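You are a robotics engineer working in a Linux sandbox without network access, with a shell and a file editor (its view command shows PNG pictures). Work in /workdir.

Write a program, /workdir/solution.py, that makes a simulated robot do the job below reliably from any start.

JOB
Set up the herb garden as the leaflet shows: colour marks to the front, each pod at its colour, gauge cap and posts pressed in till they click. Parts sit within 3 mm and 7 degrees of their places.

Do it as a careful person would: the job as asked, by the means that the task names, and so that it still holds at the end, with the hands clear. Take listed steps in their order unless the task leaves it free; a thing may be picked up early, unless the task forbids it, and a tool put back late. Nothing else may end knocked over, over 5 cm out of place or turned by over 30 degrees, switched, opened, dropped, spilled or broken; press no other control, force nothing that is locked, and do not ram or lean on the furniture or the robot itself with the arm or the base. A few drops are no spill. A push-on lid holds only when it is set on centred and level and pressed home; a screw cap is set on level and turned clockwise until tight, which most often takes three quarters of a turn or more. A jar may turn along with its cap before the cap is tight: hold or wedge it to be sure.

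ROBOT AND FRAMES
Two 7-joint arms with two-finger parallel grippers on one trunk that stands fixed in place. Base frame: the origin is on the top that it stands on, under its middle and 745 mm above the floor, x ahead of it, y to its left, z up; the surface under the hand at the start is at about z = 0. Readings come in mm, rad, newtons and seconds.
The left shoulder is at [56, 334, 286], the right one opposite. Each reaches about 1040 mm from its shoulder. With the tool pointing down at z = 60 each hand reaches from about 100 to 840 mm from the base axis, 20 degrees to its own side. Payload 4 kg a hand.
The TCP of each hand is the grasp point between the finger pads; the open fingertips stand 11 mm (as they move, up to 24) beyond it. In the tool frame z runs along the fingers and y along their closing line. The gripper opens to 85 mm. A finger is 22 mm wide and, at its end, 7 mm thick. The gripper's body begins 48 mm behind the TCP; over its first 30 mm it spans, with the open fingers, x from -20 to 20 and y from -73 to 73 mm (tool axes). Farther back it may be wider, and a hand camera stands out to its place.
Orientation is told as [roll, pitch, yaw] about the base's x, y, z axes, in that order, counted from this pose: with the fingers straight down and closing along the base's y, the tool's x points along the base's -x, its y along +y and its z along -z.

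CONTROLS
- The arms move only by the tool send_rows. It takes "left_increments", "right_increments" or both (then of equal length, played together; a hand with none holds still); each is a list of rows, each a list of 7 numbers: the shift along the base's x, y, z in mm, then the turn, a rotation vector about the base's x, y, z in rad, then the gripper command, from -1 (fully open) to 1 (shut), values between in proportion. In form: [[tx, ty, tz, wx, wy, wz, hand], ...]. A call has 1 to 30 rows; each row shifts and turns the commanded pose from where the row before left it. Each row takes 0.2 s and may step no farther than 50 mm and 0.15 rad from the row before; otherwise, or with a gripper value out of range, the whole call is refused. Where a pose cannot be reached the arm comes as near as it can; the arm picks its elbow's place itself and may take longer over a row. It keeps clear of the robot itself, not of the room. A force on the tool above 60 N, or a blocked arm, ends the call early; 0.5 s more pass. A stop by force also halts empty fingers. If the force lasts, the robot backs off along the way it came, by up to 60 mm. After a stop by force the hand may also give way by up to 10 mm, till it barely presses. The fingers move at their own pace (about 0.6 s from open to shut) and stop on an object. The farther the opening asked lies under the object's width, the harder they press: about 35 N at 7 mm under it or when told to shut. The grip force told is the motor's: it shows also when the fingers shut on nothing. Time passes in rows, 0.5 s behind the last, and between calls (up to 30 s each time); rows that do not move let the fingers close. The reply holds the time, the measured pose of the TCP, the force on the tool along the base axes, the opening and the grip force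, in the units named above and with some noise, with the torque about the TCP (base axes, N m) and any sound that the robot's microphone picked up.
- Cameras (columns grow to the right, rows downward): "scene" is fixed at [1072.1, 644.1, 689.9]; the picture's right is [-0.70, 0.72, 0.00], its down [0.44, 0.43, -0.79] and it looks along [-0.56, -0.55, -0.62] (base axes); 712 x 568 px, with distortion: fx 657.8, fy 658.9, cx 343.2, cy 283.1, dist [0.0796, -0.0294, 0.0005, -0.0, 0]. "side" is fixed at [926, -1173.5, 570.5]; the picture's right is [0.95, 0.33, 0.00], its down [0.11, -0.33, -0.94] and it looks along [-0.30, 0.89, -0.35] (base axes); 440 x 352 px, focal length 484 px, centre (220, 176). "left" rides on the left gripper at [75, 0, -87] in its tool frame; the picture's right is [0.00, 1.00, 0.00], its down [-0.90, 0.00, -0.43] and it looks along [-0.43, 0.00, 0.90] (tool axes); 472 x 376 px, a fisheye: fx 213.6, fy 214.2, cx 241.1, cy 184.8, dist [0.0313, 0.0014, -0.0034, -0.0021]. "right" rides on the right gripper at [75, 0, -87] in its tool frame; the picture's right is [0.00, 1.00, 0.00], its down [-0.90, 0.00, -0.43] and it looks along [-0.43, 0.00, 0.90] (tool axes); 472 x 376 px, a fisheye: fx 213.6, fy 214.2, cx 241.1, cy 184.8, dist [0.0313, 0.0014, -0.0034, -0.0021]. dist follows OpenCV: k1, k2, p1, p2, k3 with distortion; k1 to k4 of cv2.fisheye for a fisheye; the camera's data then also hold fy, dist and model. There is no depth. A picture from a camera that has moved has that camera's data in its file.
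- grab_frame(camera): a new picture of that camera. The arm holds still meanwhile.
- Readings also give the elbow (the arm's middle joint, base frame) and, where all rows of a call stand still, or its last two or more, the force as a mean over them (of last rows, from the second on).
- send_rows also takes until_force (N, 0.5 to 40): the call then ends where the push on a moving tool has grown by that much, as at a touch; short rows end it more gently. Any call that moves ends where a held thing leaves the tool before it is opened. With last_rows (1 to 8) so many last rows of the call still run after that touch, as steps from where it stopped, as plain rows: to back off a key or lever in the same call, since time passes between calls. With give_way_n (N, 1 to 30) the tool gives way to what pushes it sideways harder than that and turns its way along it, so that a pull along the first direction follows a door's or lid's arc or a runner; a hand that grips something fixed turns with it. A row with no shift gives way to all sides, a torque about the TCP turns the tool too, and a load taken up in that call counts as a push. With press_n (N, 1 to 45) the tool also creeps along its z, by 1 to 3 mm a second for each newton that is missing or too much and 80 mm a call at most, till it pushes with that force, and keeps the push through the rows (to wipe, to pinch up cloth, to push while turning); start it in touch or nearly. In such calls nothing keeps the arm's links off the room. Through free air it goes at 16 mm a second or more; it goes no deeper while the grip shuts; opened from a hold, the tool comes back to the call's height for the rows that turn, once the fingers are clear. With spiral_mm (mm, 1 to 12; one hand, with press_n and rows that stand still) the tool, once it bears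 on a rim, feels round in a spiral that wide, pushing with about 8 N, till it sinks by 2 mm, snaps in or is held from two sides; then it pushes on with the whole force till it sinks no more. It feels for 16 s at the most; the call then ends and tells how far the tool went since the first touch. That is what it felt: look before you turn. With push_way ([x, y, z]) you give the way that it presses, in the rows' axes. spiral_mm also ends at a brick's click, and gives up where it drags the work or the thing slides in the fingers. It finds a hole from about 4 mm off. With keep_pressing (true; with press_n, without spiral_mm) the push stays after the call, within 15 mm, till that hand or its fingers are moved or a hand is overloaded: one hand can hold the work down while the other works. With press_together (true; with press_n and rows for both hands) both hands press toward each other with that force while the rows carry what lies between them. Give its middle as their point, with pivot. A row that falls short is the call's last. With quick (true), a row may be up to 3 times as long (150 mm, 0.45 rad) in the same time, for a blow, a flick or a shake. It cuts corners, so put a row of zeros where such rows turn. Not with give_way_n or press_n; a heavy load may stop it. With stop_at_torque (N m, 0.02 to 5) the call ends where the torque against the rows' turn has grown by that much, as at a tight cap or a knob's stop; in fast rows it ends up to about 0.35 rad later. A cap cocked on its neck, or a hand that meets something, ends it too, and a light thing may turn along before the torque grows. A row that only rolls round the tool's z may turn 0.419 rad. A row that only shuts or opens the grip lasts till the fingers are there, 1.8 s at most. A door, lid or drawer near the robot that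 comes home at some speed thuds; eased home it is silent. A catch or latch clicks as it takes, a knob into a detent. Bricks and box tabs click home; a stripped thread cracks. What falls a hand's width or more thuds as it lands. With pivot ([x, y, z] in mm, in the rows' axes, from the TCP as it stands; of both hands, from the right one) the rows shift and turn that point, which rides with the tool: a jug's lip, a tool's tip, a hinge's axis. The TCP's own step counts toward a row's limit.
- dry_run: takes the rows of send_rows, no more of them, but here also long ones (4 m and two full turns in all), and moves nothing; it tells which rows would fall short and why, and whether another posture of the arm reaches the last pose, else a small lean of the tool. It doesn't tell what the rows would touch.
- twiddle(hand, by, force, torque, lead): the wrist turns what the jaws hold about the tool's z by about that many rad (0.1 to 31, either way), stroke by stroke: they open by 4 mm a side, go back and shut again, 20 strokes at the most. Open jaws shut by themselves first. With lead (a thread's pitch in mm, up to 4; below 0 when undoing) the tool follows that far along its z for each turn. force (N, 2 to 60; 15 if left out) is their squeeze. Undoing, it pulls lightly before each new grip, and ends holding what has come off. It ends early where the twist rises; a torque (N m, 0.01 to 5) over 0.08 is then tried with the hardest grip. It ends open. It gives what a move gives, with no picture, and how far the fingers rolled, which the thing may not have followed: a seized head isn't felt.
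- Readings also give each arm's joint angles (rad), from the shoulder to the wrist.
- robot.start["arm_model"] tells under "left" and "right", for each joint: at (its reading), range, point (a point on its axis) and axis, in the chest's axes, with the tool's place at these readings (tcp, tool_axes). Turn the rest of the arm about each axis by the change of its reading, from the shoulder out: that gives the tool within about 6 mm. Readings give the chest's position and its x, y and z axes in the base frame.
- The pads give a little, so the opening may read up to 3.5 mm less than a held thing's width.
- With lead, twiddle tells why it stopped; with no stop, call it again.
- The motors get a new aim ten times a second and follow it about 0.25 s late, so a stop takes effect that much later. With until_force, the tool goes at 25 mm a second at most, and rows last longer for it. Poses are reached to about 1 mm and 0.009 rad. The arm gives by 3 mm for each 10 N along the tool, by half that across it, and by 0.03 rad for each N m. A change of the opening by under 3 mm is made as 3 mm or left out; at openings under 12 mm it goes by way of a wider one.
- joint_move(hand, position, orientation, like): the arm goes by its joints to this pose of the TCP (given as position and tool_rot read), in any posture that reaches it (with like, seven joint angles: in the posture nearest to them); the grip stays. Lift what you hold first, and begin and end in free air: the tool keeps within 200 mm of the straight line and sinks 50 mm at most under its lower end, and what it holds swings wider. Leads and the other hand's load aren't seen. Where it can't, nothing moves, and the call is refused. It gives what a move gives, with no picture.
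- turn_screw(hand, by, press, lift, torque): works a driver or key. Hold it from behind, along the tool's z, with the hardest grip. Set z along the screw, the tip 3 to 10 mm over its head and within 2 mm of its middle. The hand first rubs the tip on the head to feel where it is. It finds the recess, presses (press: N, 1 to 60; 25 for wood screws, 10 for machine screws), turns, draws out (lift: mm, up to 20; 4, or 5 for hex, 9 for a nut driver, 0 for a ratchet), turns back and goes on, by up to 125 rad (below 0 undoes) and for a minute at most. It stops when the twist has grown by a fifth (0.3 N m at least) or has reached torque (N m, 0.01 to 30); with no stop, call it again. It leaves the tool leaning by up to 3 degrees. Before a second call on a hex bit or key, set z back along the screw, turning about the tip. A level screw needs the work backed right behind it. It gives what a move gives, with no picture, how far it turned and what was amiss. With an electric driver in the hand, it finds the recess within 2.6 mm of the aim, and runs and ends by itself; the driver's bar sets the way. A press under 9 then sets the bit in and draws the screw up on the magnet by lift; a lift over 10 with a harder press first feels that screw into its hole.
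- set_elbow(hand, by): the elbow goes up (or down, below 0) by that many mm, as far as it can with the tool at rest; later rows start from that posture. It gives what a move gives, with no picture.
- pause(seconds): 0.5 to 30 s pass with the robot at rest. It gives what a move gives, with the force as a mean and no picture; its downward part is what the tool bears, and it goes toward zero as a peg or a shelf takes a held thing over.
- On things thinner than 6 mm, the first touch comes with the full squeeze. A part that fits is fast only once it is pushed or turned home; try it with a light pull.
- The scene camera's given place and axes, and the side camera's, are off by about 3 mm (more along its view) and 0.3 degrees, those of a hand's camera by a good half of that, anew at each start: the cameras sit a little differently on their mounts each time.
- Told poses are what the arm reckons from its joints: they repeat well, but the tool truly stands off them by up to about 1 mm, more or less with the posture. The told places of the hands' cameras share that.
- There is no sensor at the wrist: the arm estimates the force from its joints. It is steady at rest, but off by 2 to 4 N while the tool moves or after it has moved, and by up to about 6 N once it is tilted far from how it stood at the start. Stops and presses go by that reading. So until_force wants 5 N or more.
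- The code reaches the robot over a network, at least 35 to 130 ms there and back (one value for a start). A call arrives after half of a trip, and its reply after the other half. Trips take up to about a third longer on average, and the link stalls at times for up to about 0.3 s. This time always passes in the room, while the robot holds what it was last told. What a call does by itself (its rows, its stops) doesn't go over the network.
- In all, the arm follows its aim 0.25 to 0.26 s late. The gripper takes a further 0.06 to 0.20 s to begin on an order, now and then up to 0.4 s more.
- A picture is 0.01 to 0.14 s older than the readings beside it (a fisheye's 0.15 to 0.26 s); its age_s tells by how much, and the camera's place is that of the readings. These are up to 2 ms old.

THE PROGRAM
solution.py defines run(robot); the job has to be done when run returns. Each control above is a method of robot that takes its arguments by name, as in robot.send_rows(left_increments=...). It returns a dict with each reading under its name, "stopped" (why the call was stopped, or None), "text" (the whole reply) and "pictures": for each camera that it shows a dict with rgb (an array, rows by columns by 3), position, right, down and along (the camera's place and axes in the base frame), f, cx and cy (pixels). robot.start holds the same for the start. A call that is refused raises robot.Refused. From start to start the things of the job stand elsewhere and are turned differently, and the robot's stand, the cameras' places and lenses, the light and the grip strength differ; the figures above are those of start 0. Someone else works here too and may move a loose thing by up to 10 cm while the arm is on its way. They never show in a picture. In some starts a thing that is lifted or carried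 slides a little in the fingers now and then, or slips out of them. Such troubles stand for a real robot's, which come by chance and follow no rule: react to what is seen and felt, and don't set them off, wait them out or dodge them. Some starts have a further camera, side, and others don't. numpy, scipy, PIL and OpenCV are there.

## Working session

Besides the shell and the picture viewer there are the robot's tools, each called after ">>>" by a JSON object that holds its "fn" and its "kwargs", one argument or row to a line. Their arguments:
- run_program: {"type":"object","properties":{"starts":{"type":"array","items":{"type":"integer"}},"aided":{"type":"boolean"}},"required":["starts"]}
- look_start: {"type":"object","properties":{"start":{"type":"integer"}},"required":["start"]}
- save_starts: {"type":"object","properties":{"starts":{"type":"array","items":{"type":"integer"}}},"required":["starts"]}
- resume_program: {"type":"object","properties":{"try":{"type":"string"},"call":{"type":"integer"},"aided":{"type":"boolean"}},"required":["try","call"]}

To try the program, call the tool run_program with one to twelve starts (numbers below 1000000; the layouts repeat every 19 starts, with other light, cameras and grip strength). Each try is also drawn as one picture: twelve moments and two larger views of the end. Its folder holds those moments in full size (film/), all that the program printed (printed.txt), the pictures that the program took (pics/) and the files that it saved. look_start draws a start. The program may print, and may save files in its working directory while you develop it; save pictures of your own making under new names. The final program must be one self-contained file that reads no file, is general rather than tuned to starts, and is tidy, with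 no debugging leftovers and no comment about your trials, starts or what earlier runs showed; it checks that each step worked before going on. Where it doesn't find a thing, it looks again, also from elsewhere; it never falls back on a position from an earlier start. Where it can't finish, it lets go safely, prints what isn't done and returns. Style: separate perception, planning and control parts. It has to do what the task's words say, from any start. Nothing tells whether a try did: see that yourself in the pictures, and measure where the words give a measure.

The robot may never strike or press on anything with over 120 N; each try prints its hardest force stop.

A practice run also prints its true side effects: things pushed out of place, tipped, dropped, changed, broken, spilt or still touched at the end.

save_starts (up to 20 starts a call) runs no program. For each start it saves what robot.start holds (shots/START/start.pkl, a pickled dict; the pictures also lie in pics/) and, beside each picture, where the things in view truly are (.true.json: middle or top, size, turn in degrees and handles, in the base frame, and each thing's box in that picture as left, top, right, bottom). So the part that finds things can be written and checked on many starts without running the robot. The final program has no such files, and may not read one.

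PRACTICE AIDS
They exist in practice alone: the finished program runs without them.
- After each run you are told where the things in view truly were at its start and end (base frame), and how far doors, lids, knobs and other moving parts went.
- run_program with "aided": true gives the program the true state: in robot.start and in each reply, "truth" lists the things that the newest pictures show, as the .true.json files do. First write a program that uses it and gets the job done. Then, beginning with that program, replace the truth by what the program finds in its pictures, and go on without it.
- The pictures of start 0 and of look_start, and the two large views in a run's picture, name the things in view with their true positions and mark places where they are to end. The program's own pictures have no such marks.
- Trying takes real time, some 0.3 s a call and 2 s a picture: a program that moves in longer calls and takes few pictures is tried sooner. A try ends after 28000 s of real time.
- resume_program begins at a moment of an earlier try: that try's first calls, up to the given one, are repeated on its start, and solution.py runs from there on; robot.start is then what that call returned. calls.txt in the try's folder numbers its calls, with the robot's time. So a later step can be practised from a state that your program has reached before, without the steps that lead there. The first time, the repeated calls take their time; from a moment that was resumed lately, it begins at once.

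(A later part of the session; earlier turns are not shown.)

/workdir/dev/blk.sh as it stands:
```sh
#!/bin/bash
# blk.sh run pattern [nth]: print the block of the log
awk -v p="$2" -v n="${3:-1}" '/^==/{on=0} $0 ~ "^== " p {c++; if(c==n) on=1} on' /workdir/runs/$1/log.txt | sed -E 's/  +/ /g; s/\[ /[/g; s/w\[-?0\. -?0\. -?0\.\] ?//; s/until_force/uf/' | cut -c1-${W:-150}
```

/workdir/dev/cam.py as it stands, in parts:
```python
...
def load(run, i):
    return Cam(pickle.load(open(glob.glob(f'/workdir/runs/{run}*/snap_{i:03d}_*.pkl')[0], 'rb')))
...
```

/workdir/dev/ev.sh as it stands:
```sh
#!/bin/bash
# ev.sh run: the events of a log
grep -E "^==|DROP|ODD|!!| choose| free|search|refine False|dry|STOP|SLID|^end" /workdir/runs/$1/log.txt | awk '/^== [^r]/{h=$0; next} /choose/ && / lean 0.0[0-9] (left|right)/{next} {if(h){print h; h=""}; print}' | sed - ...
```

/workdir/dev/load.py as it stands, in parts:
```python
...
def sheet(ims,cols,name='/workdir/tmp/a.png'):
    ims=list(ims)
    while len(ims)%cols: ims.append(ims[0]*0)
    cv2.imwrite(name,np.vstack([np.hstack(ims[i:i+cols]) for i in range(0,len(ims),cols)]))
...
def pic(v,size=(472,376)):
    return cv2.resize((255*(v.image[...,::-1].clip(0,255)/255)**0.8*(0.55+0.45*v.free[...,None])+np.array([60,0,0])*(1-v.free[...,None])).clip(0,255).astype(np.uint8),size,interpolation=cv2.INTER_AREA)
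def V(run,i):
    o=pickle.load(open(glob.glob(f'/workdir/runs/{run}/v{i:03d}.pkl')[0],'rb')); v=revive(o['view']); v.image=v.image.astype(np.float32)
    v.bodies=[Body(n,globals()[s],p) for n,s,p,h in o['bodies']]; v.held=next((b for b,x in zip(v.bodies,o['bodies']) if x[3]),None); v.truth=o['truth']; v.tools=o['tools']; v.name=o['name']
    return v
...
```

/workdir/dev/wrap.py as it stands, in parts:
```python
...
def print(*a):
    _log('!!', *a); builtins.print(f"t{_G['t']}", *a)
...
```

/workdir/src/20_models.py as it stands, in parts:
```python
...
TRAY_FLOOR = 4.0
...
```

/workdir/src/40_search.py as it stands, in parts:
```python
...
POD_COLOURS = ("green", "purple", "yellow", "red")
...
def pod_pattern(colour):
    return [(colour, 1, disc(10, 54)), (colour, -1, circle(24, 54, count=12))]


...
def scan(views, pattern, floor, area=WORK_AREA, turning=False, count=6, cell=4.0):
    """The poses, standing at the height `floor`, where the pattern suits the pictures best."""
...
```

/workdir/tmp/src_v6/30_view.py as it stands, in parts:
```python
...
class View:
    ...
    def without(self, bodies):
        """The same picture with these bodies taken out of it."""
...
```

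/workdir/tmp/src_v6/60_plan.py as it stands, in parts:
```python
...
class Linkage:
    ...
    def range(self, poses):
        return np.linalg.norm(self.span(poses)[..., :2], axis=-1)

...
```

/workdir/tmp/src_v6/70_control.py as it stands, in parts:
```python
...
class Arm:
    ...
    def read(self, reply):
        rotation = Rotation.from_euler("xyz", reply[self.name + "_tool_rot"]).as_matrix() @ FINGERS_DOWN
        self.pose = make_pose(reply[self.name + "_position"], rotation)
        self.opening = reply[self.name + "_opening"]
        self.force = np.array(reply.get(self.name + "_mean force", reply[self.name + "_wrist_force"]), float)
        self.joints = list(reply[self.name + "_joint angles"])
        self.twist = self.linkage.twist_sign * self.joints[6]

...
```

>>> {"fn": "run_program", "kwargs": {
  "starts": [7,8,9,10,11,12,13,14],
  "aided": true
}}

```text
start 7: the program ran to its end; ended at 913 s after 715 calls; force stops 8, the hardest at 82 N; side effects: none; picture: runs/017_start7/film.png
truly, at the start (base frame, mm): herb garden tank middle [526.0, 151.0, 35.0], turned 13.0 degrees; planting deck middle [491.0, -243.0, 24.0], turned -179.0 degrees; level float middle [385.0, 448.0, 51.0], turned 89.0 degrees; pod basket middle [640.0, 369.0, 27.0], turned 89.0 degrees; basil pod middle [514.0, 446.0, 31.0], turned 89.0 degrees; pod dome middle [643.0, 519.0, 26.0], turned 89.0 degrees; pod basket middle [580.0, 348.0, 27.0], turned -98.0 degrees; chive pod middle [642.0, 444.0, 31.0], turned 89.0 degrees; pod dome middle [579.0, 520.0, 26.0], turned 89.0 degrees; pod basket middle [512.0, 371.0, 27.0], turned 89.0 degrees; dill pod middle [450.0, 447.0, 31.0], turned 89.0 degrees; pod dome middle [515.0, 521.0, 26.0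], turned 89.0 degrees; pod basket middle [448.0, 372.0, 27.0], turned 89.0 degrees; chilli pod middle [578.0, 445.0, 31.0], turned 89.0 degrees; pod dome middle [451.0, 522.0, 26.0], turned 89.0 degrees; grow lamp middle [516.0, -128.0, 28.0], turned -179.0 degrees
truly, at the end (base frame, mm): herb garden tank middle [454.0, 157.0, 41.0], turned 57.0 degrees; planting deck middle [454.0, 154.0, 80.0], turned 58.0 degrees; level float middle [455.0, 155.0, 59.0], turned 79.0 degrees; pod basket middle [429.0, 115.0, 65.0], turned 108.0 degrees; basil pod middle [397.0, 67.0, 71.0], turned 91.0 degrees; pod dome middle [398.0, 66.0, 94.0], turned 130.0 degrees; pod basket middle [398.0, 67.0, 63.0], turned -93.0 degrees; chive pod middle [430.0, 114.0, 72.0], turned 127.0 degrees; pod dome middle [429.0, 113.0, 96.0], turned 128.0 degrees; pod basket middle [479.0, 195.0, 68.0], turned 66.0 degrees; dill pod middle [478.0, 193.0, 76.0], turned 90.0 degrees; pod dome middle [479.0, 193.0, 100.0], turned 127.0 degrees; pod basket middle [509.0, 243.0, 70.0], turned 101.0 degrees; chilli pod middle [510.0, 242.0, 78.0], turned 101.0 degrees; pod dome middle [509.0, 241.0, 102.0], turned 103.0 degrees; grow lamp middle [516.0, -128.0, 28.0], turned -179.0 degrees
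t227.8 Setback: the basket is not where it was.
t380.9 Setback: the dome slipped out of the fingers.
t485.4 Setback: the post slipped out of the fingers.
t630.9 Setback: the post does not go in.
t712.6 Setback: the post does not go in.
t779.8 Setback: the post does not go in.
t824.9 Setback: the tank is not where it was.
t910.3 Setback: the post does not go in.
t912.8 Not done: post, post, lamp.

start 8: the program ran to its end; ended at 579 s after 520 calls; force stops 0; side effects: none; picture: runs/017_start8/film.png
truly, at the start (base frame, mm): herb garden tank middle [560.0, 64.0, 35.0], turned -83.0 degrees; planting deck middle [502.0, -315.0, 24.0], turned 178.0 degrees; level float middle [388.0, 389.0, 51.0], turned 89.0 degrees; pod basket middle [644.0, 311.0, 27.0], turned 89.0 degrees; basil pod middle [517.0, 388.0, 31.0], turned 89.0 degrees; pod dome middle [646.0, 461.0, 26.0], turned 89.0 degrees; pod basket middle [580.0, 312.0, 27.0], turned 89.0 degrees; chive pod middle [645.0, 386.0, 31.0], turned 89.0 degrees; pod dome middle [582.0, 462.0, 26.0], turned 89.0 degrees; pod basket middle [516.0, 313.0, 27.0], turned 89.0 degrees; dill pod middle [453.0, 389.0, 31.0], turned 89.0 degrees; pod dome middle [518.0, 463.0, 26.0], turned 89.0 degrees; pod basket middle [439.0, 312.0, 27.0], turned -109.0 degrees; chilli pod middle [581.0, 387.0, 31.0], turned 89.0 degrees; pod dome middle [454.0, 464.0, 26.0], turned 89.0 degrees; grow lamp middle [535.0, -202.0, 28.0], turned 178.0 degrees
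truly, at the end (base frame, mm): herb garden tank middle [560.0, 64.0, 35.0], turned -83.0 degrees; planting deck middle [560.0, 64.0, 74.0], turned -83.0 degrees; level float middle [560.0, 64.0, 53.0], turned 52.0 degrees; pod basket middle [547.0, 167.0, 61.0], turned 70.0 degrees; basil pod middle [547.0, 167.0, 68.0], turned 51.0 degrees; pod dome middle [566.0, 17.0, 92.0], turned 52.0 degrees; pod basket middle [554.0, 111.0, 61.0], turned 38.0 degrees; chive pod middle [555.0, 110.0, 68.0], turned 37.0 degrees; pod dome middle [554.0, 111.0, 92.0], turned 20.0 degrees; pod basket middle [565.0, 17.0, 61.0], turned 52.0 degrees; dill pod middle [566.0, 17.0, 68.0], turned 37.0 degrees; pod dome middle [547.0, 167.0, 92.0], turned 25.0 degrees; pod basket middle [573.0, -39.0, 61.0], turned -163.0 degrees; chilli pod middle [574.0, -39.0, 68.0], turned 51.0 degrees; pod dome middle [573.0, -39.0, 93.0], turned 52.0 degrees; grow lamp middle [560.0, 64.0, 225.0], turned -83.0 degrees
t94.5 Setback: the deck slipped out of the fingers.
t211.8 Setback: the basket slipped out of the fingers.
t397.9 Setback: the dome slipped out of the fingers.
t579.0 The herb garden is set up.

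start 9: the program ran to its end; ended at 621 s after 531 calls; force stops 0; side effects: none; picture: runs/017_start9/film.png
truly, at the start (base frame, mm): herb garden tank middle [553.0, 65.0, 35.0], turned 23.0 degrees; planting deck middle [510.0, -264.0, 24.0], turned -179.0 degrees; level float middle [393.0, 441.0, 51.0], turned 87.0 degrees; pod basket middle [646.0, 353.0, 27.0], turned 87.0 degrees; basil pod middle [522.0, 434.0, 31.0], turned 87.0 degrees; pod dome middle [654.0, 503.0, 26.0], turned 87.0 degrees; pod basket middle [582.0, 356.0, 27.0], turned 87.0 degrees; chive pod middle [650.0, 428.0, 31.0], turned 87.0 degrees; pod dome middle [590.0, 506.0, 26.0], turned 87.0 degrees; pod basket middle [518.0, 359.0, 27.0], turned 87.0 degrees; dill pod middle [458.0, 438.0, 31.0], turned 87.0 degrees; pod dome middle [526.0, 509.0, 26.0], turned 87.0 degrees; pod basket middle [454.0, 363.0, 27.0], turned 87.0 degrees; chilli pod middle [586.0, 431.0, 31.0], turned 87.0 degrees; pod dome middle [448.0, 509.0, 26.0], turned 1.0 degrees; grow lamp middle [537.0, -148.0, 28.0], turned -179.0 degrees
truly, at the end (base frame, mm): herb garden tank middle [548.0, 65.0, 35.0], turned 22.0 degrees; planting deck middle [548.0, 65.0, 74.0], turned 22.0 degrees; level float middle [548.0, 65.0, 53.0], turned 35.0 degrees; pod basket middle [591.0, 83.0, 61.0], turned 69.0 degrees; basil pod middle [453.0, 25.0, 68.0], turned 65.0 degrees; pod dome middle [591.0, 82.0, 92.0], turned -177.0 degrees; pod basket middle [505.0, 47.0, 61.0], turned 79.0 degrees; chive pod middle [505.0, 48.0, 68.0], turned 79.0 degrees; pod dome middle [453.0, 25.0, 92.0], turned 79.0 degrees; pod basket middle [453.0, 25.0, 61.0], turned 49.0 degrees; dill pod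 middle [591.0, 83.0, 68.0], turned 37.0 degrees; pod dome middle [505.0, 48.0, 92.0], turned 80.0 degrees; pod basket middle [644.0, 105.0, 61.0], turned 63.0 degrees; chilli pod middle [644.0, 104.0, 68.0], turned 49.0 degrees; pod dome middle [644.0, 105.0, 92.0], turned -96.0 degrees; grow lamp middle [548.0, 65.0, 225.0], turned -158.0 degrees
t95.7 Setback: the deck slipped out of the fingers.
t236.2 Setback: the basket slipped out of the fingers.
t414.4 Setback: the dome slipped out of the fingers.
t621.2 The herb garden is set up.

start 10: the program ran to its end; ended at 650 s after 561 calls; force stops 0; side effects: none; picture: runs/017_start10/film.png
truly, at the start (base frame, mm): herb garden tank middle [529.0, 28.0, 35.0], turned -7.0 degrees; planting deck middle [504.0, -347.0, 24.0], turned -174.0 degrees; level float middle [402.0, 353.0, 51.0], turned 93.0 degrees; pod basket middle [663.0, 293.0, 27.0], turned 93.0 degrees; basil pod middle [531.0, 361.0, 31.0], turned 93.0 degrees; pod dome middle [654.0, 443.0, 26.0], turned 93.0 degrees; pod basket middle [599.0, 289.0, 27.0], turned 93.0 degrees; chive pod middle [659.0, 368.0, 31.0], turned 93.0 degrees; pod dome middle [590.0, 439.0, 26.0], turned 93.0 degrees; pod basket middle [535.0, 286.0, 27.0], turned 93.0 degrees; dill pod middle [467.0, 357.0, 31.0], turned 93.0 degrees; pod dome middle [527.0, 435.0, 26.0], turned 93.0 degrees; pod basket middle [471.0, 282.0, 27.0], turned 93.0 degrees; chilli pod middle [595.0, 364.0, 31.0], turned 93.0 degrees; pod dome middle [463.0, 432.0, 26.0], turned 93.0 degrees; grow lamp middle [520.0, -229.0, 28.0], turned -174.0 degrees
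truly, at the end (base frame, mm): herb garden tank middle [529.0, 28.0, 35.0], turned -7.0 degrees; planting deck middle [529.0, 28.0, 74.0], turned -7.0 degrees; level float middle [529.0, 28.0, 53.0], turned 56.0 degrees; pod basket middle [426.0, 42.0, 61.0], turned 60.0 degrees; basil pod middle [425.0, 42.0, 68.0], turned 58.0 degrees; pod dome middle [576.0, 22.0, 92.0], turned 71.0 degrees; pod basket middle [576.0, 22.0, 61.0], turned -2.0 degrees; chive pod middle [483.0, 33.0, 68.0], turned 56.0 degrees; pod dome middle [426.0, 42.0, 92.0], turned 40.0 degrees; pod basket middle [483.0, 34.0, 61.0], turned 56.0 degrees; dill pod middle [577.0, 22.0, 68.0], turned 75.0 degrees; pod dome middle [483.0, 34.0, 92.0], turned 56.0 degrees; pod basket middle [633.0, 14.0, 61.0], turned 113.0 degrees; chilli pod middle [632.0, 14.0, 68.0], turned 53.0 degrees; pod dome middle [633.0, 14.0, 92.0], turned 4.0 degrees; grow lamp middle [529.0, 28.0, 225.0], turned 173.0 degrees
t160.7 Setback: the cap slipped out of the fingers.
t215.7 Setback: the basket slipped out of the fingers.
t241.0 Setback: the basket is not where it was.
t426.5 Setback: the dome slipped out of the fingers.
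t625.8 Setback: the lamp slipped out of the fingers.
t649.8 The herb garden is set up.

start 11: the program ran to its end; ended at 1065 s after 1236 calls; force stops 0; side effects: herb basil on the floor; picture: runs/017_start11/film.png
truly, at the start (base frame, mm): herb garden tank middle [520.0, -17.0, 35.0], turned -147.0 degrees; planting deck middle [501.0, -366.0, 24.0], turned -178.0 degrees; level float middle [392.0, 327.0, 51.0], turned 93.0 degrees; pod basket middle [653.0, 267.0, 27.0], turned 93.0 degrees; basil pod middle [521.0, 335.0, 31.0], turned 93.0 degrees; pod dome middle [644.0, 417.0, 26.0], turned 93.0 degrees; pod basket middle [589.0, 263.0, 27.0], turned 93.0 degrees; chive pod middle [648.0, 342.0, 31.0], turned 93.0 degrees; pod dome middle [580.0, 413.0, 26.0], turned 93.0 degrees; pod basket middle [525.0, 260.0, 27.0], turned 93.0 degrees; dill pod middle [457.0, 331.0, 31.0], turned 93.0 degrees; pod dome middle [516.0, 410.0, 26.0], turned 93.0 degrees; pod basket middle [461.0, 256.0, 27.0], turned 93.0 degrees; chilli pod middle [584.0, 338.0, 31.0], turned 93.0 degrees; pod dome middle [452.0, 406.0, 26.0], turned 93.0 degrees; grow lamp middle [524.0, -249.0, 28.0], turned -178.0 degrees
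truly, at the end (base frame, mm): herb garden tank middle [520.0, -17.0, 35.0], turned -147.0 degrees; planting deck middle [521.0, -17.0, 74.0], turned -147.0 degrees; level float middle [521.0, -17.0, 53.0], turned 51.0 degrees; pod basket middle [608.0, 39.0, 61.0], turned 66.0 degrees; basil pod middle [951.0, 162.0, -718.0], turned 81.0 degrees; pod dome middle [644.0, 417.0, 26.0], turned 93.0 degrees; pod basket middle [561.0, 9.0, 61.0], turned 96.0 degrees; chive pod middle [648.0, 342.0, 31.0], turned 93.0 degrees; pod dome middle [580.0, 413.0, 26.0], turned 93.0 degrees; pod basket middle [481.0, -42.0, 61.0], turned 96.0 degrees; dill pod middle [457.0, 331.0, 31.0], turned 93.0 degrees; pod dome middle [516.0, 410.0, 26.0], turned 93.0 degrees; pod basket middle [434.0, -74.0, 61.0], turned 52.0 degrees; chilli pod middle [584.0, 338.0, 31.0], turned 93.0 degrees; pod dome middle [452.0, 406.0, 26.0], turned 93.0 degrees; grow lamp middle [524.0, -249.0, 28.0], turned -178.0 degrees
t128.3 Setback: the cap slipped out of the fingers.
t224.6 Setback: the basket is not where it was.
t288.0 Setback: the green pod slipped out of the fingers.
t452.6 Setback: no green pod is to be seen.
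t600.0 Setback: no green pod is to be seen.
t749.5 Setback: no green pod is to be seen.
t911.6 Setback: no green pod is to be seen.
t1060.7 Setback: no green pod is to be seen.
t1064.8 Not done: green pod, purple pod, yellow pod, red pod, dome, dome, dome, dome, post, post, lamp.

start 12: the program ran to its end; ended at 822 s after 1038 calls; force stops 0; side effects: none; picture: runs/017_start12/film.png
truly, at the start (base frame, mm): herb garden tank middle [527.0, -27.0, 35.0], turned 144.0 degrees; planting deck middle [467.0, -398.0, 24.0], turned 178.0 degrees; level float middle [389.0, 323.0, 51.0], turned 94.0 degrees; pod basket middle [650.0, 265.0, 27.0], turned 94.0 degrees; basil pod middle [518.0, 331.0, 31.0], turned 94.0 degrees; pod dome middle [640.0, 414.0, 26.0], turned 94.0 degrees; pod basket middle [587.0, 261.0, 27.0], turned 94.0 degrees; chive pod middle [645.0, 340.0, 31.0], turned 94.0 degrees; pod dome middle [577.0, 410.0, 26.0], turned 94.0 degrees; pod basket middle [523.0, 256.0, 27.0], turned 94.0 degrees; dill pod middle [454.0, 327.0, 31.0], turned 94.0 degrees; pod dome middle [513.0, 406.0, 26.0], turned 94.0 degrees; pod basket middle [459.0, 252.0, 27.0], turned 94.0 degrees; chilli pod middle [582.0, 335.0, 31.0], turned 94.0 degrees; pod dome middle [449.0, 402.0, 26.0], turned 94.0 degrees; grow lamp middle [500.0, -284.0, 28.0], turned 178.0 degrees
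truly, at the end (base frame, mm): herb garden tank middle [527.0, -27.0, 35.0], turned 144.0 degrees; planting deck middle [528.0, -28.0, 74.0], turned 144.0 degrees; level float middle [527.0, -28.0, 53.0], turned 63.0 degrees; pod basket middle [650.0, 265.0, 27.0], turned 94.0 degrees; basil pod middle [518.0, 331.0, 31.0], turned 94.0 degrees; pod dome middle [640.0, 414.0, 26.0], turned 94.0 degrees; pod basket middle [587.0, 261.0, 27.0], turned 94.0 degrees; chive pod middle [645.0, 340.0, 31.0], turned 94.0 degrees; pod dome middle [577.0, 410.0, 26.0], turned 94.0 degrees; pod basket middle [523.0, 256.0, 27.0], turned 94.0 degrees; dill pod middle [454.0, 327.0, 31.0], turned 94.0 degrees; pod dome middle [513.0, 406.0, 26.0], turned 94.0 degrees; pod basket middle [459.0, 252.0, 27.0], turned 94.0 degrees; chilli pod middle [582.0, 335.0, 31.0], turned 94.0 degrees; pod dome middle [449.0, 402.0, 26.0], turned 94.0 degrees; grow lamp middle [500.0, -284.0, 28.0], turned 178.0 degrees
t102.0 Setback: the float slipped out of the fingers.
t143.8 Setback: the cap slipped out of the fingers.
t277.8 Setback: no cap is to be seen.
t404.6 Setback: no cap is to be seen.
t535.9 Setback: no cap is to be seen.
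t667.4 Setback: no cap is to be seen.
t817.5 Setback: no cap is to be seen.
t822.0 Not done: cap, basket, basket, basket, basket, green pod, purple pod, yellow pod, red pod, dome, dome, dome, dome, post, post, lamp.

start 13: the program ran to its end; ended at 554 s after 473 calls; force stops 0; side effects: none; picture: runs/017_start13/film.png
truly, at the start (base frame, mm): herb garden tank middle [535.0, -106.0, 35.0], turned 84.0 degrees; planting deck middle [483.0, -500.0, 24.0], turned -177.0 degrees; level float middle [388.0, 245.0, 51.0], turned 90.0 degrees; pod basket middle [645.0, 170.0, 27.0], turned 90.0 degrees; basil pod middle [517.0, 245.0, 31.0], turned 90.0 degrees; pod dome middle [645.0, 320.0, 26.0], turned 90.0 degrees; pod basket middle [581.0, 170.0, 27.0], turned 90.0 degrees; chive pod middle [645.0, 245.0, 31.0], turned 90.0 degrees; pod dome middle [581.0, 320.0, 26.0], turned 90.0 degrees; pod basket middle [517.0, 170.0, 27.0], turned 90.0 degrees; dill pod middle [453.0, 245.0, 31.0], turned 90.0 degrees; pod dome middle [517.0, 320.0, 26.0], turned 90.0 degrees; pod basket middle [439.0, 148.0, 27.0], turned 11.0 degrees; chilli pod middle [581.0, 245.0, 31.0], turned 90.0 degrees; pod dome middle [444.0, 301.0, 26.0], turned 102.0 degrees; grow lamp middle [407.0, -392.0, 28.0], turned -3.0 degrees
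truly, at the end (base frame, mm): herb garden tank middle [535.0, -106.0, 35.0], turned 84.0 degrees; planting deck middle [536.0, -105.0, 74.0], turned 84.0 degrees; level float middle [536.0, -105.0, 53.0], turned 63.0 degrees; pod basket middle [601.0, 234.0, 27.0], turned 69.0 degrees; basil pod middle [507.0, 356.0, 31.0], turned 68.0 degrees; pod dome middle [654.0, 377.0, 26.0], turned 67.0 degrees; pod basket middle [542.0, 257.0, 27.0], turned 70.0 degrees; chive pod middle [626.0, 308.0, 31.0], turned 67.0 degrees; pod dome middle [595.0, 400.0, 26.0], turned 68.0 degrees; pod basket middle [483.0, 277.0, 27.0], turned 71.0 degrees; dill pod middle [448.0, 381.0, 31.0], turned 67.0 degrees; pod dome middle [535.0, 423.0, 26.0], turned 69.0 degrees; pod basket middle [552.0, -189.0, 93.0], turned -48.0 degrees; chilli pod middle [567.0, 332.0, 31.0], turned 68.0 degrees; pod dome middle [459.0, 429.0, 26.0], turned 81.0 degrees; grow lamp middle [407.0, -392.0, 28.0], turned -3.0 degrees
t196.4 Setback: the deck slipped out of the fingers.
t312.0 Setback: the float slipped out of the fingers.
t352.5 Setback: the cap slipped out of the fingers.
t384.3 Setback: the basket is not where it was.
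t418.6 Setback: the basket is not where it was.
t447.1 Setback: the basket is not where it was.
t472.3 Setback: the basket is not where it was.
t501.2 Setback: the right arm fell short.
t549.8 Setback: the basket slipped out of the fingers.
t553.7 Not done: basket, basket, basket, basket, green pod, purple pod, yellow pod, red pod, dome, dome, dome, dome, post, post, lamp.

start 14: the program ran to its end; ended at 748 s after 680 calls; force stops 0; side effects: none; picture: runs/017_start14/film.png
truly, at the start (base frame, mm): herb garden tank middle [526.0, -20.0, 35.0], turned 12.0 degrees; planting deck middle [482.0, -393.0, 24.0], turned 179.0 degrees; level float middle [400.0, 342.0, 51.0], turned 86.0 degrees; pod basket middle [651.0, 250.0, 27.0], turned 86.0 degrees; basil pod middle [528.0, 333.0, 31.0], turned 86.0 degrees; pod dome middle [661.0, 400.0, 26.0], turned 86.0 degrees; pod basket middle [587.0, 254.0, 27.0], turned 86.0 degrees; chive pod middle [656.0, 325.0, 31.0], turned 86.0 degrees; pod dome middle [597.0, 404.0, 26.0], turned 86.0 degrees; pod basket middle [523.0, 259.0, 27.0], turned 86.0 degrees; dill pod middle [464.0, 338.0, 31.0], turned 86.0 degrees; pod dome middle [533.0, 408.0, 26.0], turned 86.0 degrees; pod basket middle [452.0, 272.0, 27.0], turned -179.0 degrees; chilli pod middle [592.0, 329.0, 31.0], turned 86.0 degrees; pod dome middle [466.0, 433.0, 26.0], turned -171.0 degrees; grow lamp middle [512.0, -278.0, 28.0], turned 179.0 degrees
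truly, at the end (base frame, mm): herb garden tank middle [522.0, -22.0, 35.0], turned 12.0 degrees; planting deck middle [523.0, -21.0, 74.0], turned 12.0 degrees; level float middle [522.0, -21.0, 53.0], turned 53.0 degrees; pod basket middle [422.0, -43.0, 61.0], turned 51.0 degrees; basil pod middle [421.0, -43.0, 68.0], turned 51.0 degrees; pod dome middle [422.0, -43.0, 92.0], turned 69.0 degrees; pod basket middle [477.0, -31.0, 61.0], turned 67.0 degrees; chive pod middle [476.0, -30.0, 68.0], turned 68.0 degrees; pod dome middle [478.0, -31.0, 92.0], turned 90.0 degrees; pod basket middle [569.0, -12.0, 61.0], turned 67.0 degrees; dill pod middle [568.0, -12.0, 68.0], turned 37.0 degrees; pod dome middle [569.0, -12.0, 92.0], turned 85.0 degrees; pod basket middle [625.0, 1.0, 61.0], turned 141.0 degrees; chilli pod middle [624.0, 2.0, 68.0], turned 48.0 degrees; pod dome middle [625.0, 1.0, 92.0], turned 137.0 degrees; grow lamp middle [523.0, -21.0, 225.0], turned -168.0 degrees
t83.8 Setback: the deck slipped out of the fingers.
t181.2 Setback: the cap slipped out of the fingers.
t729.7 Setback: the lamp slipped out of the fingers.
t748.0 The herb garden is set up.
```

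```bash
cd /workdir && for r in 7 13; do echo "--- $r"; W=150 dev/ev.sh 017_start$r | grep -vE "dry|SLID" | head -64; done
```

```text
--- 7
 search, missing then ['green pod', 'purple pod', 'yellow pod', 'red pod', 'basket', 'dome', 'float', 'post']
 search, missing then []
== deck 0 t63.0
== basket -104.0 t177.4
 ODD basket [531, 394, 27] yaw 89.0 tilt 0 true - belief [20. 23. 1.]
== basket 47.0 t224.3
 refine False basket edge 0.09 [511.2 371.4 4. ] yaw 0.00 tilt [-1. 0.]
!! Setback: the basket is not where it was.
== recover t227.8
 search, missing then []
== yellow pod 47.0 t320.2
== red pod 104.0 t340.6
== dome -104.0 t358.6
DROP dome aside False at [-104.4 -0.6 92.7] yaw -29.84 tilt [-1. -5.]
!! Setback: the dome slipped out of the fingers.
== recover t380.9
 ODD dome [422, 128, 92] yaw 69.0 tilt 0 true - belief [-28. -395. 66.]
 search, missing then ['dome']
 ODD lamp [516, -128, 28] yaw -179.0 tilt 0 true - belief [-2. -4. -5.]
== post -148.5 t461.6
DROP post aside False at [-148.2 0.3 71.7] yaw -74.93 tilt [5. 2.]
!! Setback: the post slipped out of the fingers.
== recover t485.4
      3  search, missing then ['post']
 search, missing then []
== post -148.5 t550.6
 ODD green pod [423, 123, 68] yaw 56.0 tilt 0 true - belief [2. -6. -0.]
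 ODD green pod [424, 118, 70] yaw 57.0 tilt 3 true - belief [3. -6. 2.]
 ODD dome [423, 118, 94] yaw 71.0 tilt 3 true - belief [2. -6. 2.]
 ODD dome [479, 131, 94] yaw 87.0 tilt 3 true - belief [2. -5. 2.]
!! Setback: the post does not go in.
== recover t630.9
== post -148.5 t633.2
 ODD deck [525, 139, 78] yaw 14.0 tilt 5 true - belief [3. -4. 4.]
 ODD basket [479, 129, 65] yaw 60.0 tilt 5 true - belief [3. -3. 4.]
 ODD green pod [425, 114, 72] yaw 57.0 tilt 5 true - belief [4. -5. 4.]
 ODD dome [425, 112, 96] yaw 71.0 tilt 5 true - belief [4. -7. 4.]
 ODD basket [424, 115, 65] yaw -131.0 tilt 5 true - belief [3. -4. 4.]
 ODD purple pod [479, 128, 72] yaw 74.0 tilt 5 true - belief [3. -4. 4.]
 ODD dome [480, 126, 96] yaw 87.0 tilt 5 true - belief [4. -6. 4.]
 ODD dome [571, 148, 96] yaw 88.0 tilt 5 true - belief [3. -6. 4.]
 ODD dome [626, 162, 96] yaw 57.0 tilt 5 true - belief [3. -5. 4.]
 ODD basket [479, 128, 64] yaw 61.0 tilt 5 true - belief [3. -4. 3.]
 ODD dome [426, 111, 96] yaw 72.0 tilt 5 true - belief [5. -8. 4.]
 #574 t684.4 l n7 d[0. 0. -33.7] w[0. 0. 0.] {'until_force': 8.0} -> [377.9, 106.9, 248.7] F[1. 1.8 3.1] o17.9/29.9 STOP stopped in row 2 (left hand):
 ODD basket [425, 114, 63] yaw -135.0 tilt 3 true - belief [4. -4. 2.]
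 ODD green pod [426, 114, 69] yaw 54.0 tilt 2 true - belief [5. -4. 1.]
 ODD dome [425, 114, 93] yaw 68.0 tilt 2 true - belief [4. -4. 1.]
!! Setback: the post does not go in.
== recover t712.6
== post -148.5 t715.2
 ODD basket [479, 128, 63] yaw 62.0 tilt 3 true - belief [3. -4. 2.]
 #606 t731.9 l n2 d[-0.8 1.1 -10.9] w[19. 13. 5.] -> [379, 102.1, 249.2] F[1.7 0.9 6.8] o18.3/27.3 STOP stopped in row 2 (left hand): the force on the
 #609 t734.8 l n8 d[0. 0. -40.] w[0. 0. 0.] {'until_force': 8.0} -> [380.2, 102.2, 249.2] F[-0.1 2.5 6.4] o18.3/26.9 STOP stopped in row 2 (left hand)
 ODD tank [523, 131, 35] yaw 19.0 tilt 0 true - belief [1. -10. -0.]
 ODD deck [523, 131, 74] yaw 19.0 tilt 0 true - belief [1. -10. -0.]
 ODD float [523, 130, 53] yaw 40.0 tilt 0 true - belief [1. -11. -0.]
 ODD basket [479, 115, 61] yaw 66.0 tilt 0 true - belief [3. -14. 0.]
 ODD green pod [425, 97, 68] yaw 56.0 tilt 0 true - belief [4. -18. -0.]
 ODD dome [425, 97, 92] yaw 72.0 tilt 0 true - belief [4. -18. -0.]
 ODD basket [425, 98, 61] yaw -131.0 tilt 0 true - belief [4. -17. 0.]
 ODD purple pod [479, 116, 68] yaw 81.0 tilt 0 true - belief [3. -13. -0.]
 ODD dome [479, 115, 92] yaw 90.0 tilt 0 true - belief [3. -14. -0.]
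 ODD basket [569, 145, 61] yaw 28.0 tilt 0 true - belief [2. -7. 0.]
--- 13
      5  search, missing then ['green pod', 'purple pod', 'yellow pod', 'red pod', 'basket', 'dome', 'float', 'post']
 search, missing then ['green pod', 'purple pod', 'yellow pod', 'red pod', 'dome', 'float', 'post']
      2  search, missing then ['green pod', 'purple pod', 'yellow pod', 'red pod', 'dome', 'float']
 search, missing then ['float']
 search, missing then []
== deck 0 t167.6
DROP deck aside False at [-0.2 -0.6 70.3] yaw -0.03 tilt [1. 4.]
!! Setback: the deck slipped out of the fingers.
== recover t196.4
 ODD deck [534, -105, 82] yaw 84.0 tilt 0 true - belief [99. 99. 99.]
 refine False float edge 0.20 [386.1 246.3 4. ] yaw -0.00 tilt [-1. -0.]
 search, missing then ['float']
 ODD float [388, 245, 51] yaw 90.0 tilt 0 true - belief [99. 99. 99.]
      2  search, missing then ['float']
 search, missing then []
== deck 0 t253.7
 #248 t283.2 r n3 d[0. 0. 0.] w[0. 0. 0.] {'press_n': 10, 'spiral_mm': 4} -> [536.5, -105.2, 95.4] F[-0.2 -0.3 4.6] o26.0/30.8 STOP stopped in row 3 (
== float 0 t285.4
DROP float aside False at [-0.1 -1.1 67.6] yaw -120.05 tilt [-3. 1.]
!! Setback: the float slipped out of the fingers.
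== recover t312.0
 ODD float [536, -105, 53] yaw 63.0 tilt 0 true - belief [99. 99. 99.]
 search, missing then ['float']
== cap 0 t330.6
DROP cap aside False at [-2.1 -1.7 107.5] yaw -45.20 tilt [11. 7.]
!! Setback: the cap slipped out of the fingers.
== recover t352.5
 search, missing then ['cap']
== basket -104.0 t381.2
 ODD basket [623, 181, 27] yaw 83.0 tilt 0 true - belief [-22. 11. 0.]
 ODD green pod [504, 272, 31] yaw 83.0 tilt 0 true - belief [-13. 26. -0.]
 ODD dome [640, 331, 26] yaw 83.0 tilt 0 true - belief [-5. 10. -0.]
 ODD basket [560, 189, 27] yaw 83.0 tilt 0 true - belief [-21. 18. 0.]
 ODD purple pod [631, 256, 31] yaw 83.0 tilt 0 true - belief [-12. 9. -0.]
 ODD dome [577, 338, 26] yaw 83.0 tilt 0 true - belief [-4. 17. -0.]
 ODD basket [496, 196, 27] yaw 84.0 tilt 0 true - belief [-21. 25. 0.]
 ODD yellow pod [441, 279, 31] yaw 83.0 tilt 0 true - belief [-12. 33. -0.]
 ODD dome [513, 345, 26] yaw 83.0 tilt 0 true - belief [-2. 23. -0.]
 ODD basket [417, 182, 27] yaw 5.0 tilt 0 true - belief [-22. 33. 0.]
 ODD red pod [568, 264, 31] yaw 83.0 tilt 0 true - belief [-13. 18. -0.]
 ODD dome [438, 334, 26] yaw 95.0 tilt 0 true - belief [-4. 31. 0.]
 refine False basket edge 0.05 [438.6 148.8 4.1] yaw 0.00 tilt [0. 0.]
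!! Setback: the basket is not where it was.
== recover t384.3
 refine False basket edge 0.20 [644.6 170.2 4. ] yaw -0.00 tilt [0. -0.]
 refine False basket edge 0.06 [580.6 170.6 4.1] yaw -0.00 tilt [-0. 0.]
 refine False basket edge 0.03 [516.6 170.6 4.1] yaw 0.00 tilt [-0. -0.]
 refine False green pod edge 0.04 [517. 245.7 4. ] yaw 0.00 tilt [-0. 0.]
 refine False yellow pod edge 0.04 [452.9 245.9 4.1] yaw -0.00 tilt [-0. 0.]
 refine False red pod edge 0.06 [580.9 245.6 4.1] yaw 0.00 tilt [-0. -0.]
 refine False dome edge 0.01 [515.1 322.1 4. ] yaw -0.00 tilt [0. 0.]
 refine False dome edge 0.18 [441.7 302.8 4. ] yaw 0.00 tilt [-0. -0.]
 search, missing then []
== basket -104.0 t401.4
 ODD basket [611, 192, 27] yaw 79.0 tilt 0 true - belief [-11. 9. 0.]
 ODD green pod [499, 293, 31] yaw 78.0 tilt 0 true - belief [-3. 20. -0.]
 ODD dome [640, 340, 26] yaw 78.0 tilt 0 true - belief [0. 8. 0.]
 ODD basket [548, 204, 27] yaw 79.0 tilt 0 true - belief [-10. 13. 0.]
 ODD purple pod [624, 267, 31] yaw 78.0 tilt 0 true - belief [-5. 9. -0.]
 ODD dome [577, 353, 26] yaw 78.0 tilt 0 true - belief [1. 14. 0.]
 ODD basket [486, 215, 27] yaw 80.0 tilt 0 true - belief [-9. 17. 0.]
 ODD yellow pod [436, 307, 31] yaw 78.0 tilt 0 true - belief [-3. 26. -0.]
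 ODD dome [514, 365, 26] yaw 79.0 tilt 0 true - belief [3. 17. -0.]
 ODD basket [406, 207, 27] yaw 0.0 tilt 0 true - belief [-9. 24. 0.]
```

```bash
cd /workdir && W=190 dev/blk.sh 017_start13 basket 1 | grep -v ODD; W=190 dev/blk.sh 017_start13 recover 3 | grep -v ODD | tail -22;  W=190 dev/blk.sh 017_start13 cap 2 | grep -v ODD
```

```text
== basket -104.0 t381.2 cpu 85
 choose 627 basket [439. 149. 27.] lean 0.00 right pitch 0.0 cost 4.1 to [522. -208. 38.] lean 0.00
 #350 t384.3 r n9 d[-164.9 254.3 -39.5] w[-0. -0. -564.] -> [369.9, 149.8, 134.4] F[0.8 -4. 6.5] o85.2/0.1 
 pic 123 right #351
 refine False basket edge 0.05 [438.6 148.8 4.1] yaw 0.00 tilt [0. 0.]
!! Setback: the basket is not where it was.
 #327 t362.4 r n6 d[-160.5 -34.5 0. ] w[0. 0. 144.] -> [361.5, -73.4, 280.3] F[0.1 1. -0.3] o85.2/0.0 
 pic 116 right #328
 #330 t364.7 r n7 d[92.1 -192.3 0. ] w[0. 0. -538.] -> [454.1, -265.3, 280.1] F[0.6 -1. -0.5] o85.2/0.2 
 pic 117 right #331
 pic 118 scene #332
 refine True lamp edge 0.75 [406.4 -391.6 17.9] yaw -2.88 tilt [-40. 3.]
 refine True basket edge 0.54 [644.6 170.2 4. ] yaw -0.00 tilt [0. -0.]
 refine True basket edge 0.55 [580.6 170.6 4.1] yaw -0.00 tilt [-0. 0.]
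 refine True basket edge 0.52 [438.6 148.8 4.1] yaw 0.00 tilt [0. 0.]
 refine True basket edge 0.58 [516.6 170.6 4.1] yaw 0.00 tilt [-0. -0.]
 refine True green pod edge 0.45 [517. 245.7 4. ] yaw 0.00 tilt [-0. 0.]
 refine True yellow pod edge 0.55 [452.9 245.9 4.1] yaw -0.00 tilt [-0. 0.]
 refine True red pod edge 0.51 [580.9 245.6 4.1] yaw 0.00 tilt [-0. -0.]
 refine True dome edge 0.53 [580.6 320.7 4. ] yaw -0.00 tilt [-0. 0.]
 search, missing then ['cap']
 #334 t368.8 r n6 d[88.8 101.5 -57.6] w[0. 0. 165.] -> [542.9, -163.0, 222.5] F[0.5 0.2 -0.9] o85.2/0.1 
 pic 119 right #335
 #337 t370.7 r n5 d[-84.6 82.8 0. ] w[0. 0. 226.] -> [457.9, -80.7, 223.2] F[1.8 -1. 0.1] o85.2/0.1 
 pic 120 right #338
 pic 121 scene #339
 garden True 0.79/0.72/1655 [534.5 -104.5 -0.1] yaw 83.42 tilt [-0. -0.]
 seated True cap colour 0.82 edge [0.63, 0.61, 0.54] 0.78/0.68/167 [-0. -0.3 71.4] yaw 0.00 tilt [-0. 4.]
== cap 0 t370.7 cpu 84
 pic 122 right #340
 garden True 0.85/0.82/802 [534.1 -104.9 -0.1] yaw 83.41 tilt [0. 0.]
 #341 t373.2 r n1 d[0. 0. 0.] -> [458.0, -80.8, 223.0] F[1.8 -1. 0.1] o0.0/27.9 
 #343 t374.9 r n5 d[76.2 -24.9 -73.5] w[0. 0. -5.] -> [534.5, -105.6, 149.4] F[0.5 0.2 0.1] o0.0/27.9 
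 #344 t376.6 r n4 d[0. 0. -17.] {'uf': 8.0} -> [535.3, -105.3, 141.6] F[0.1 -0.1 0.6] o0.0/24.9 TOUCH 
 #345 t377.8 r n3 d[0. 0. -7.] -> [535.2, -105.3, 141.3] F[-0.7 -0.5 11.1] o0.0/25.0 
 #346 t379.0 r n3 d[-0.1 -0.1 -7. ] -> [535.0, -105.3, 139.9] F[-4.2 -2.5 19.7] o0.0/25.1 {'heard': 'snap'}
 #347 t380.2 r n3 d[0.1 0.1 17. ] -> [534.6, -105.6, 144.7] F[-0.1 0.6 -1.1] o0.0/28.0 
 #348 t381.2 r n2 d[0. 0. 25.] -> [534.6, -105.4, 170.6] F[0. 0.3 -0.7] o0.0/28.4 
 saved state 6 at call 348
```

View /workdir/runs/017_start13/film.png

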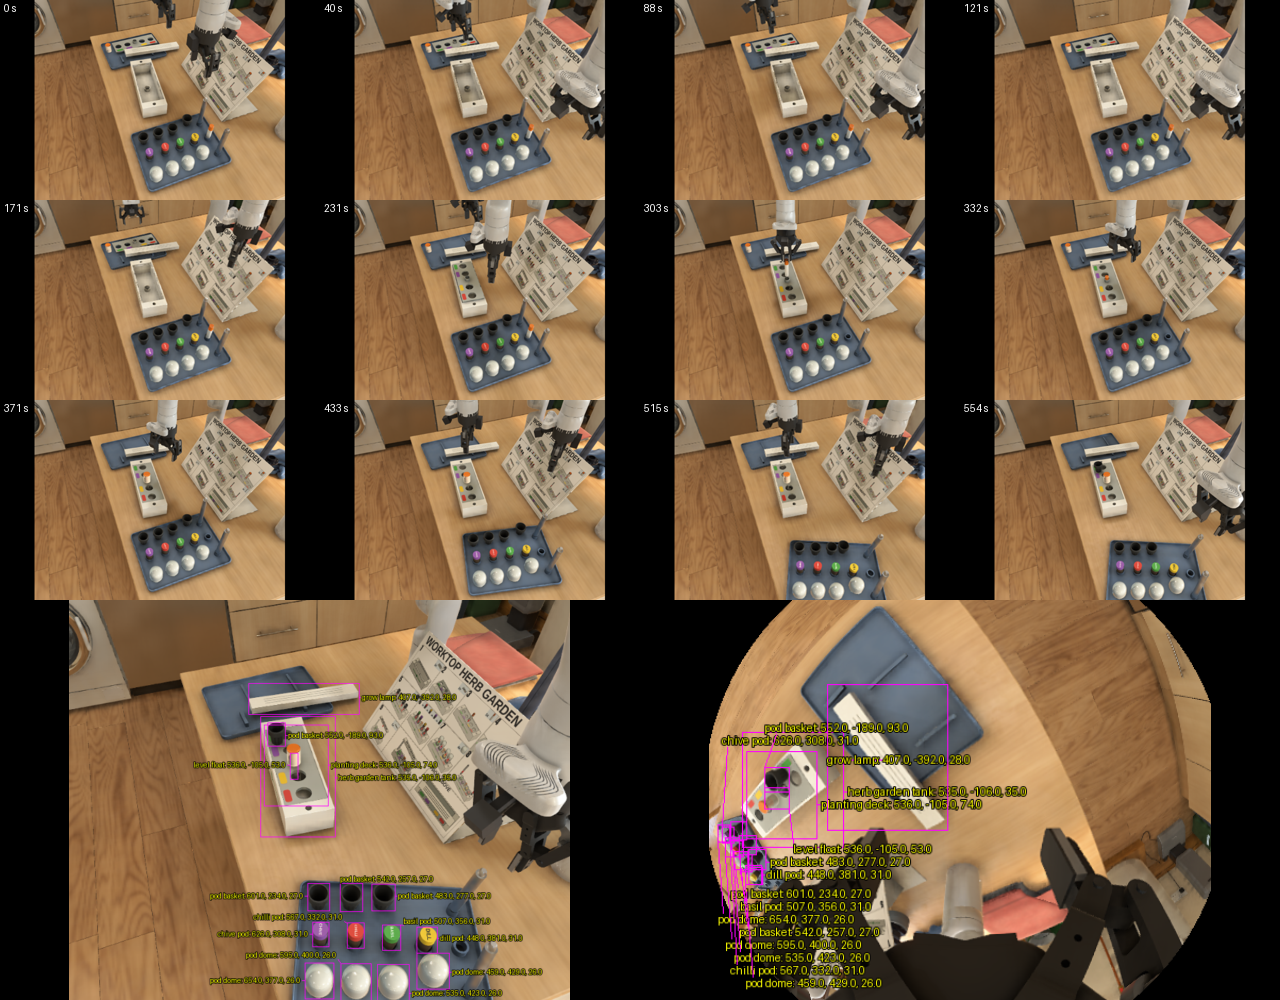

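```bash
cd /workdir && awk '/^== deck/{exit} {print}' runs/017_start13/log.txt | sed -E 's/  +/ /g; s/\[ /[/g' | grep -vE "^ #|pic" | cut -c1-150; grep -n "post" runs/017_start13/log.txt | grep refine | cut -c1-110 | head; grep -A22 "^tank" runs/013_start32/log.txt | grep post
```

```text
 find_tank True [536.3 -108.3 -0.1] yaw 83.21 tilt [0. 0.]
 calib 0.99/0.98/1837 (array([0.72, 1.05, 4.09]), array([-1. , 0.7, 0.3])) tank [534.3 -105.5 0. ] yaw 83.41 tilt [0. -0.]
 search, missing then ['green pod', 'purple pod', 'yellow pod', 'red pod', 'basket', 'dome', 'float', 'post']
 refine True lamp edge 0.74 [406.5 -390.8 18.6] yaw -2.82 tilt [-41. -0.]
 search, missing then ['green pod', 'purple pod', 'yellow pod', 'red pod', 'basket', 'dome', 'float', 'post']
 refine True deck edge 0.73 [481.5 -499. 11.1] yaw -177.49 tilt [-1. 7.]
 refine True lamp edge 0.73 [406.6 -391.5 17.6] yaw -2.93 tilt [-40. 7.]
 search, missing then ['green pod', 'purple pod', 'yellow pod', 'red pod', 'basket', 'dome', 'float', 'post']
 refine True deck edge 0.71 [481.8 -498.4 11.6] yaw -177.43 tilt [-2. 7.]
 refine True lamp edge 0.74 [406.8 -390.6 18.5] yaw -2.91 tilt [-39. -5.]
 refine True cap edge 0.61 [645.6 -491.2 4. ] yaw 0.00 tilt [-1. 1.]
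 search, missing then ['green pod', 'purple pod', 'yellow pod', 'red pod', 'basket', 'dome', 'float', 'post']
 refine True lamp edge 0.74 [406.9 -390.4 18.8] yaw -2.85 tilt [-40. 1.]
 search, missing then ['green pod', 'purple pod', 'yellow pod', 'red pod', 'basket', 'dome', 'float', 'post']
 refine True lamp edge 0.75 [406.4 -390.7 18.4] yaw -2.86 tilt [-40. 4.]
 refine True basket edge 0.57 [438.1 149.4 4.1] yaw 0.00 tilt [-0. 0.]
 search, missing then ['green pod', 'purple pod', 'yellow pod', 'red pod', 'dome', 'float', 'post']
 refine True deck edge 0.72 [482.6 -498.3 12.1] yaw -177.46 tilt [-2. -16.]
 refine True lamp edge 0.75 [407.3 -390.4 18.7] yaw -2.95 tilt [-39. -9.]
 refine True cap edge 0.63 [646.8 -490.3 4. ] yaw -0.00 tilt [-0. 1.]
 search, missing then ['green pod', 'purple pod', 'yellow pod', 'red pod', 'dome', 'float']
 refine True deck edge 0.72 [482. -499.3 12.2] yaw -177.51 tilt [-1. -13.]
 refine True lamp edge 0.74 [407.2 -391.2 18.1] yaw -2.97 tilt [-39. -12.]
 search, missing then ['green pod', 'purple pod', 'yellow pod', 'red pod', 'dome', 'float']
 calib 0.99/0.99/1832 (array([0.81, -0.68, -2.88]), array([0.5, 1.2, 0.7])) tank [534.3 -104.7 -0. ] yaw 83.83 tilt [0. -0.]
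 refine True basket edge 0.56 [643.4 171.3 4. ] yaw -0.00 tilt [-1. -1.]
 refine True basket edge 0.55 [579.7 171. 4. ] yaw -0.00 tilt [-1. 0.]
 refine True basket edge 0.53 [437.7 148.4 4. ] yaw 0.00 tilt [-0. -0.]
 refine True basket edge 0.57 [515.7 170.6 4. ] yaw 0.00 tilt [-1. 0.]
 search, missing then ['float']
 refine True basket edge 0.52 [643.4 171.8 4. ] yaw -0.00 tilt [-0. 0.]
 refine True basket edge 0.52 [579.5 171.5 4. ] yaw -0.00 tilt [0. 0.]
 refine True basket edge 0.56 [437.5 149.1 4. ] yaw -0.00 tilt [-1. -0.]
 refine True basket edge 0.56 [515.2 171.5 4. ] yaw 0.00 tilt [-0. -1.]
 refine True green pod edge 0.47 [515. 246.3 4. ] yaw 0.00 tilt [-0. 0.]
 refine True purple pod edge 0.43 [643.1 246.6 4. ] yaw 0.00 tilt [0. 1.]
 refine True yellow pod edge 0.45 [450.9 246.2 4.1] yaw -0.00 tilt [-0. 0.]
 refine True red pod edge 0.52 [579.1 246.7 4. ] yaw 0.00 tilt [1. -0.]
 refine True dome edge 0.56 [644.8 320.9 4. ] yaw 0.00 tilt [-1. 0.]
 refine True dome edge 0.51 [515. 322.1 4. ] yaw -0.00 tilt [0. 0.]
 refine True dome edge 0.53 [580.5 321.2 4. ] yaw -0.00 tilt [-0. 0.]
 refine True dome edge 0.45 [441.9 302.8 4. ] yaw -0.00 tilt [-0. -0.]
 search, missing then []
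 front (np.float64(0.0), np.float64(0.0))
 front (np.float64(0.07901796936988831), np.float64(0.0))
 front (np.float64(0.07901796936988831), np.float64(0.0))
tank [534.3 -104.7 -0. ] yaw 83.83 tilt [0. -0.] missing [] ['green pod', 'purple pod', 'yellow pod', 'red pod']
 deck [482. -499.3 12.2] yaw -177.51 tilt [-1. -13.]
 lamp [407.2 -391.2 18.1] yaw -2.97 tilt [-39. -12.]
 cap [646.8 -490.3 4. ] yaw -0.00 tilt [-0. 1.]
 basket [643.4 171.8 4. ] yaw -0.00 tilt [-0. 0.]
 basket [579.5 171.5 4. ] yaw -0.00 tilt [0. 0.]
 basket [437.5 149.1 4. ] yaw -0.00 tilt [-1. -0.]
 basket [515.2 171.5 4. ] yaw 0.00 tilt [-0. -1.]
 post [903.8 -877.8 4. ] yaw -0.00 tilt [-2. -0.]
 post [910.4 -769.4 4. ] yaw -0.00 tilt [1. 0.]
 green pod [515. 246.3 4. ] yaw 0.00 tilt [-0. 0.]
 purple pod [643.1 246.6 4. ] yaw 0.00 tilt [0. 1.]
 yellow pod [450.9 246.2 4.1] yaw -0.00 tilt [-0. 0.]
 red pod [579.1 246.7 4. ] yaw 0.00 tilt [1. -0.]
 dome [644.8 320.9 4. ] yaw 0.00 tilt [-1. 0.]
 dome [515. 322.1 4. ] yaw -0.00 tilt [0. 0.]
 dome [580.5 321.2 4. ] yaw -0.00 tilt [-0. 0.]
 dome [441.9 302.8 4. ] yaw -0.00 tilt [-0. -0.]
 float [386.1 246.3 4. ] yaw -0.00 tilt [-1. -0.]
 saved state 0 at call 148
   post [389.3 320.2   4. ] yaw 0.00 tilt [ 0. -0.]
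   post [389.6 170.2   4. ] yaw -0.00 tilt [-0. -1.]
```

```bash
cd /workdir && awk '/^== deck/{exit} {print}' runs/017_start13/log.txt | grep -E "pic|search|calib" | sed -E 's/ #[0-9]+//; s/  pic //' | cut -c1-40 | tr '\n' ';' | cut -c1-1500; cat > dev/t24.py <<'EOF'
exec(open('dev/load.py').read())
for run in sys.argv[1:]:
    txt=open(f'runs/{run}/log.txt').read()
    k=[int(n) for n,c in re.findall(r'pic (\d+) (\w+)',txt) if c in('scene','side')]
    last=k[1] if k[1]==k[0]+1 else k[0]
    first=k[0]-3
    vs=[V(run,n) for n in range(first,last+1)]
    masked=[v.without(vs[-1].bodies) for v in vs]
    print(run,[v.name for v in vs],[(c,round(float(s),2),p[:2,3].round().tolist()) for c in POD_COLOURS for s,p in scan(masked,pod_pattern(c),TRAY_FLOOR,count=1)])
sheet([pic(v) for v in masked],3)
EOF
echo; python3 dev/t24.py 017_start13
```

```text
1 right;2 right;3 right; calib 0.99/0.98/1837 (array([0.72, 1.05;4 scene;5 side;6 right;7 right;8 scene; search, missing then ['green pod', 'pur;9 right;10 right;11 right;12 right;13 scene; search, missing then ['green pod', 'pur;14 right;15 right;16 right;17 right;18 scene; search, missing then ['green pod', 'pur;19 right;20 right;21 right;22 right;23 scene; search, missing then ['green pod', 'pur;24 right;25 right;26 right;27 right;28 scene; search, missing then ['green pod', 'pur;29 right;30 right;31 right;32 right;33 scene; search, missing then ['green pod', 'pur;34 right;35 right;36 right;37 right;38 scene; search, missing then ['green pod', 'pur;39 right;40 right;41 right;42 right;43 scene; search, missing then ['green pod', 'pur;44 left;45 left;46 left; calib 0.99/0.99/1832 (array([ 0.81, -0.;47 left;48 left;49 left;50 left;51 scene; search, missing then ['float'];52 left;53 left;54 left;55 left;56 scene; search, missing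 then [];57 right;

017_start13 ['right', 'right', 'right', 'scene', 'side'] [('green', 0.46, [520.0, 240.0]), ('purple', 0.77, [644.0, 240.0]), ('yellow', 0.66, [464.0, -504.0]), ('red', 0.65, [420.0, -508.0])]
```

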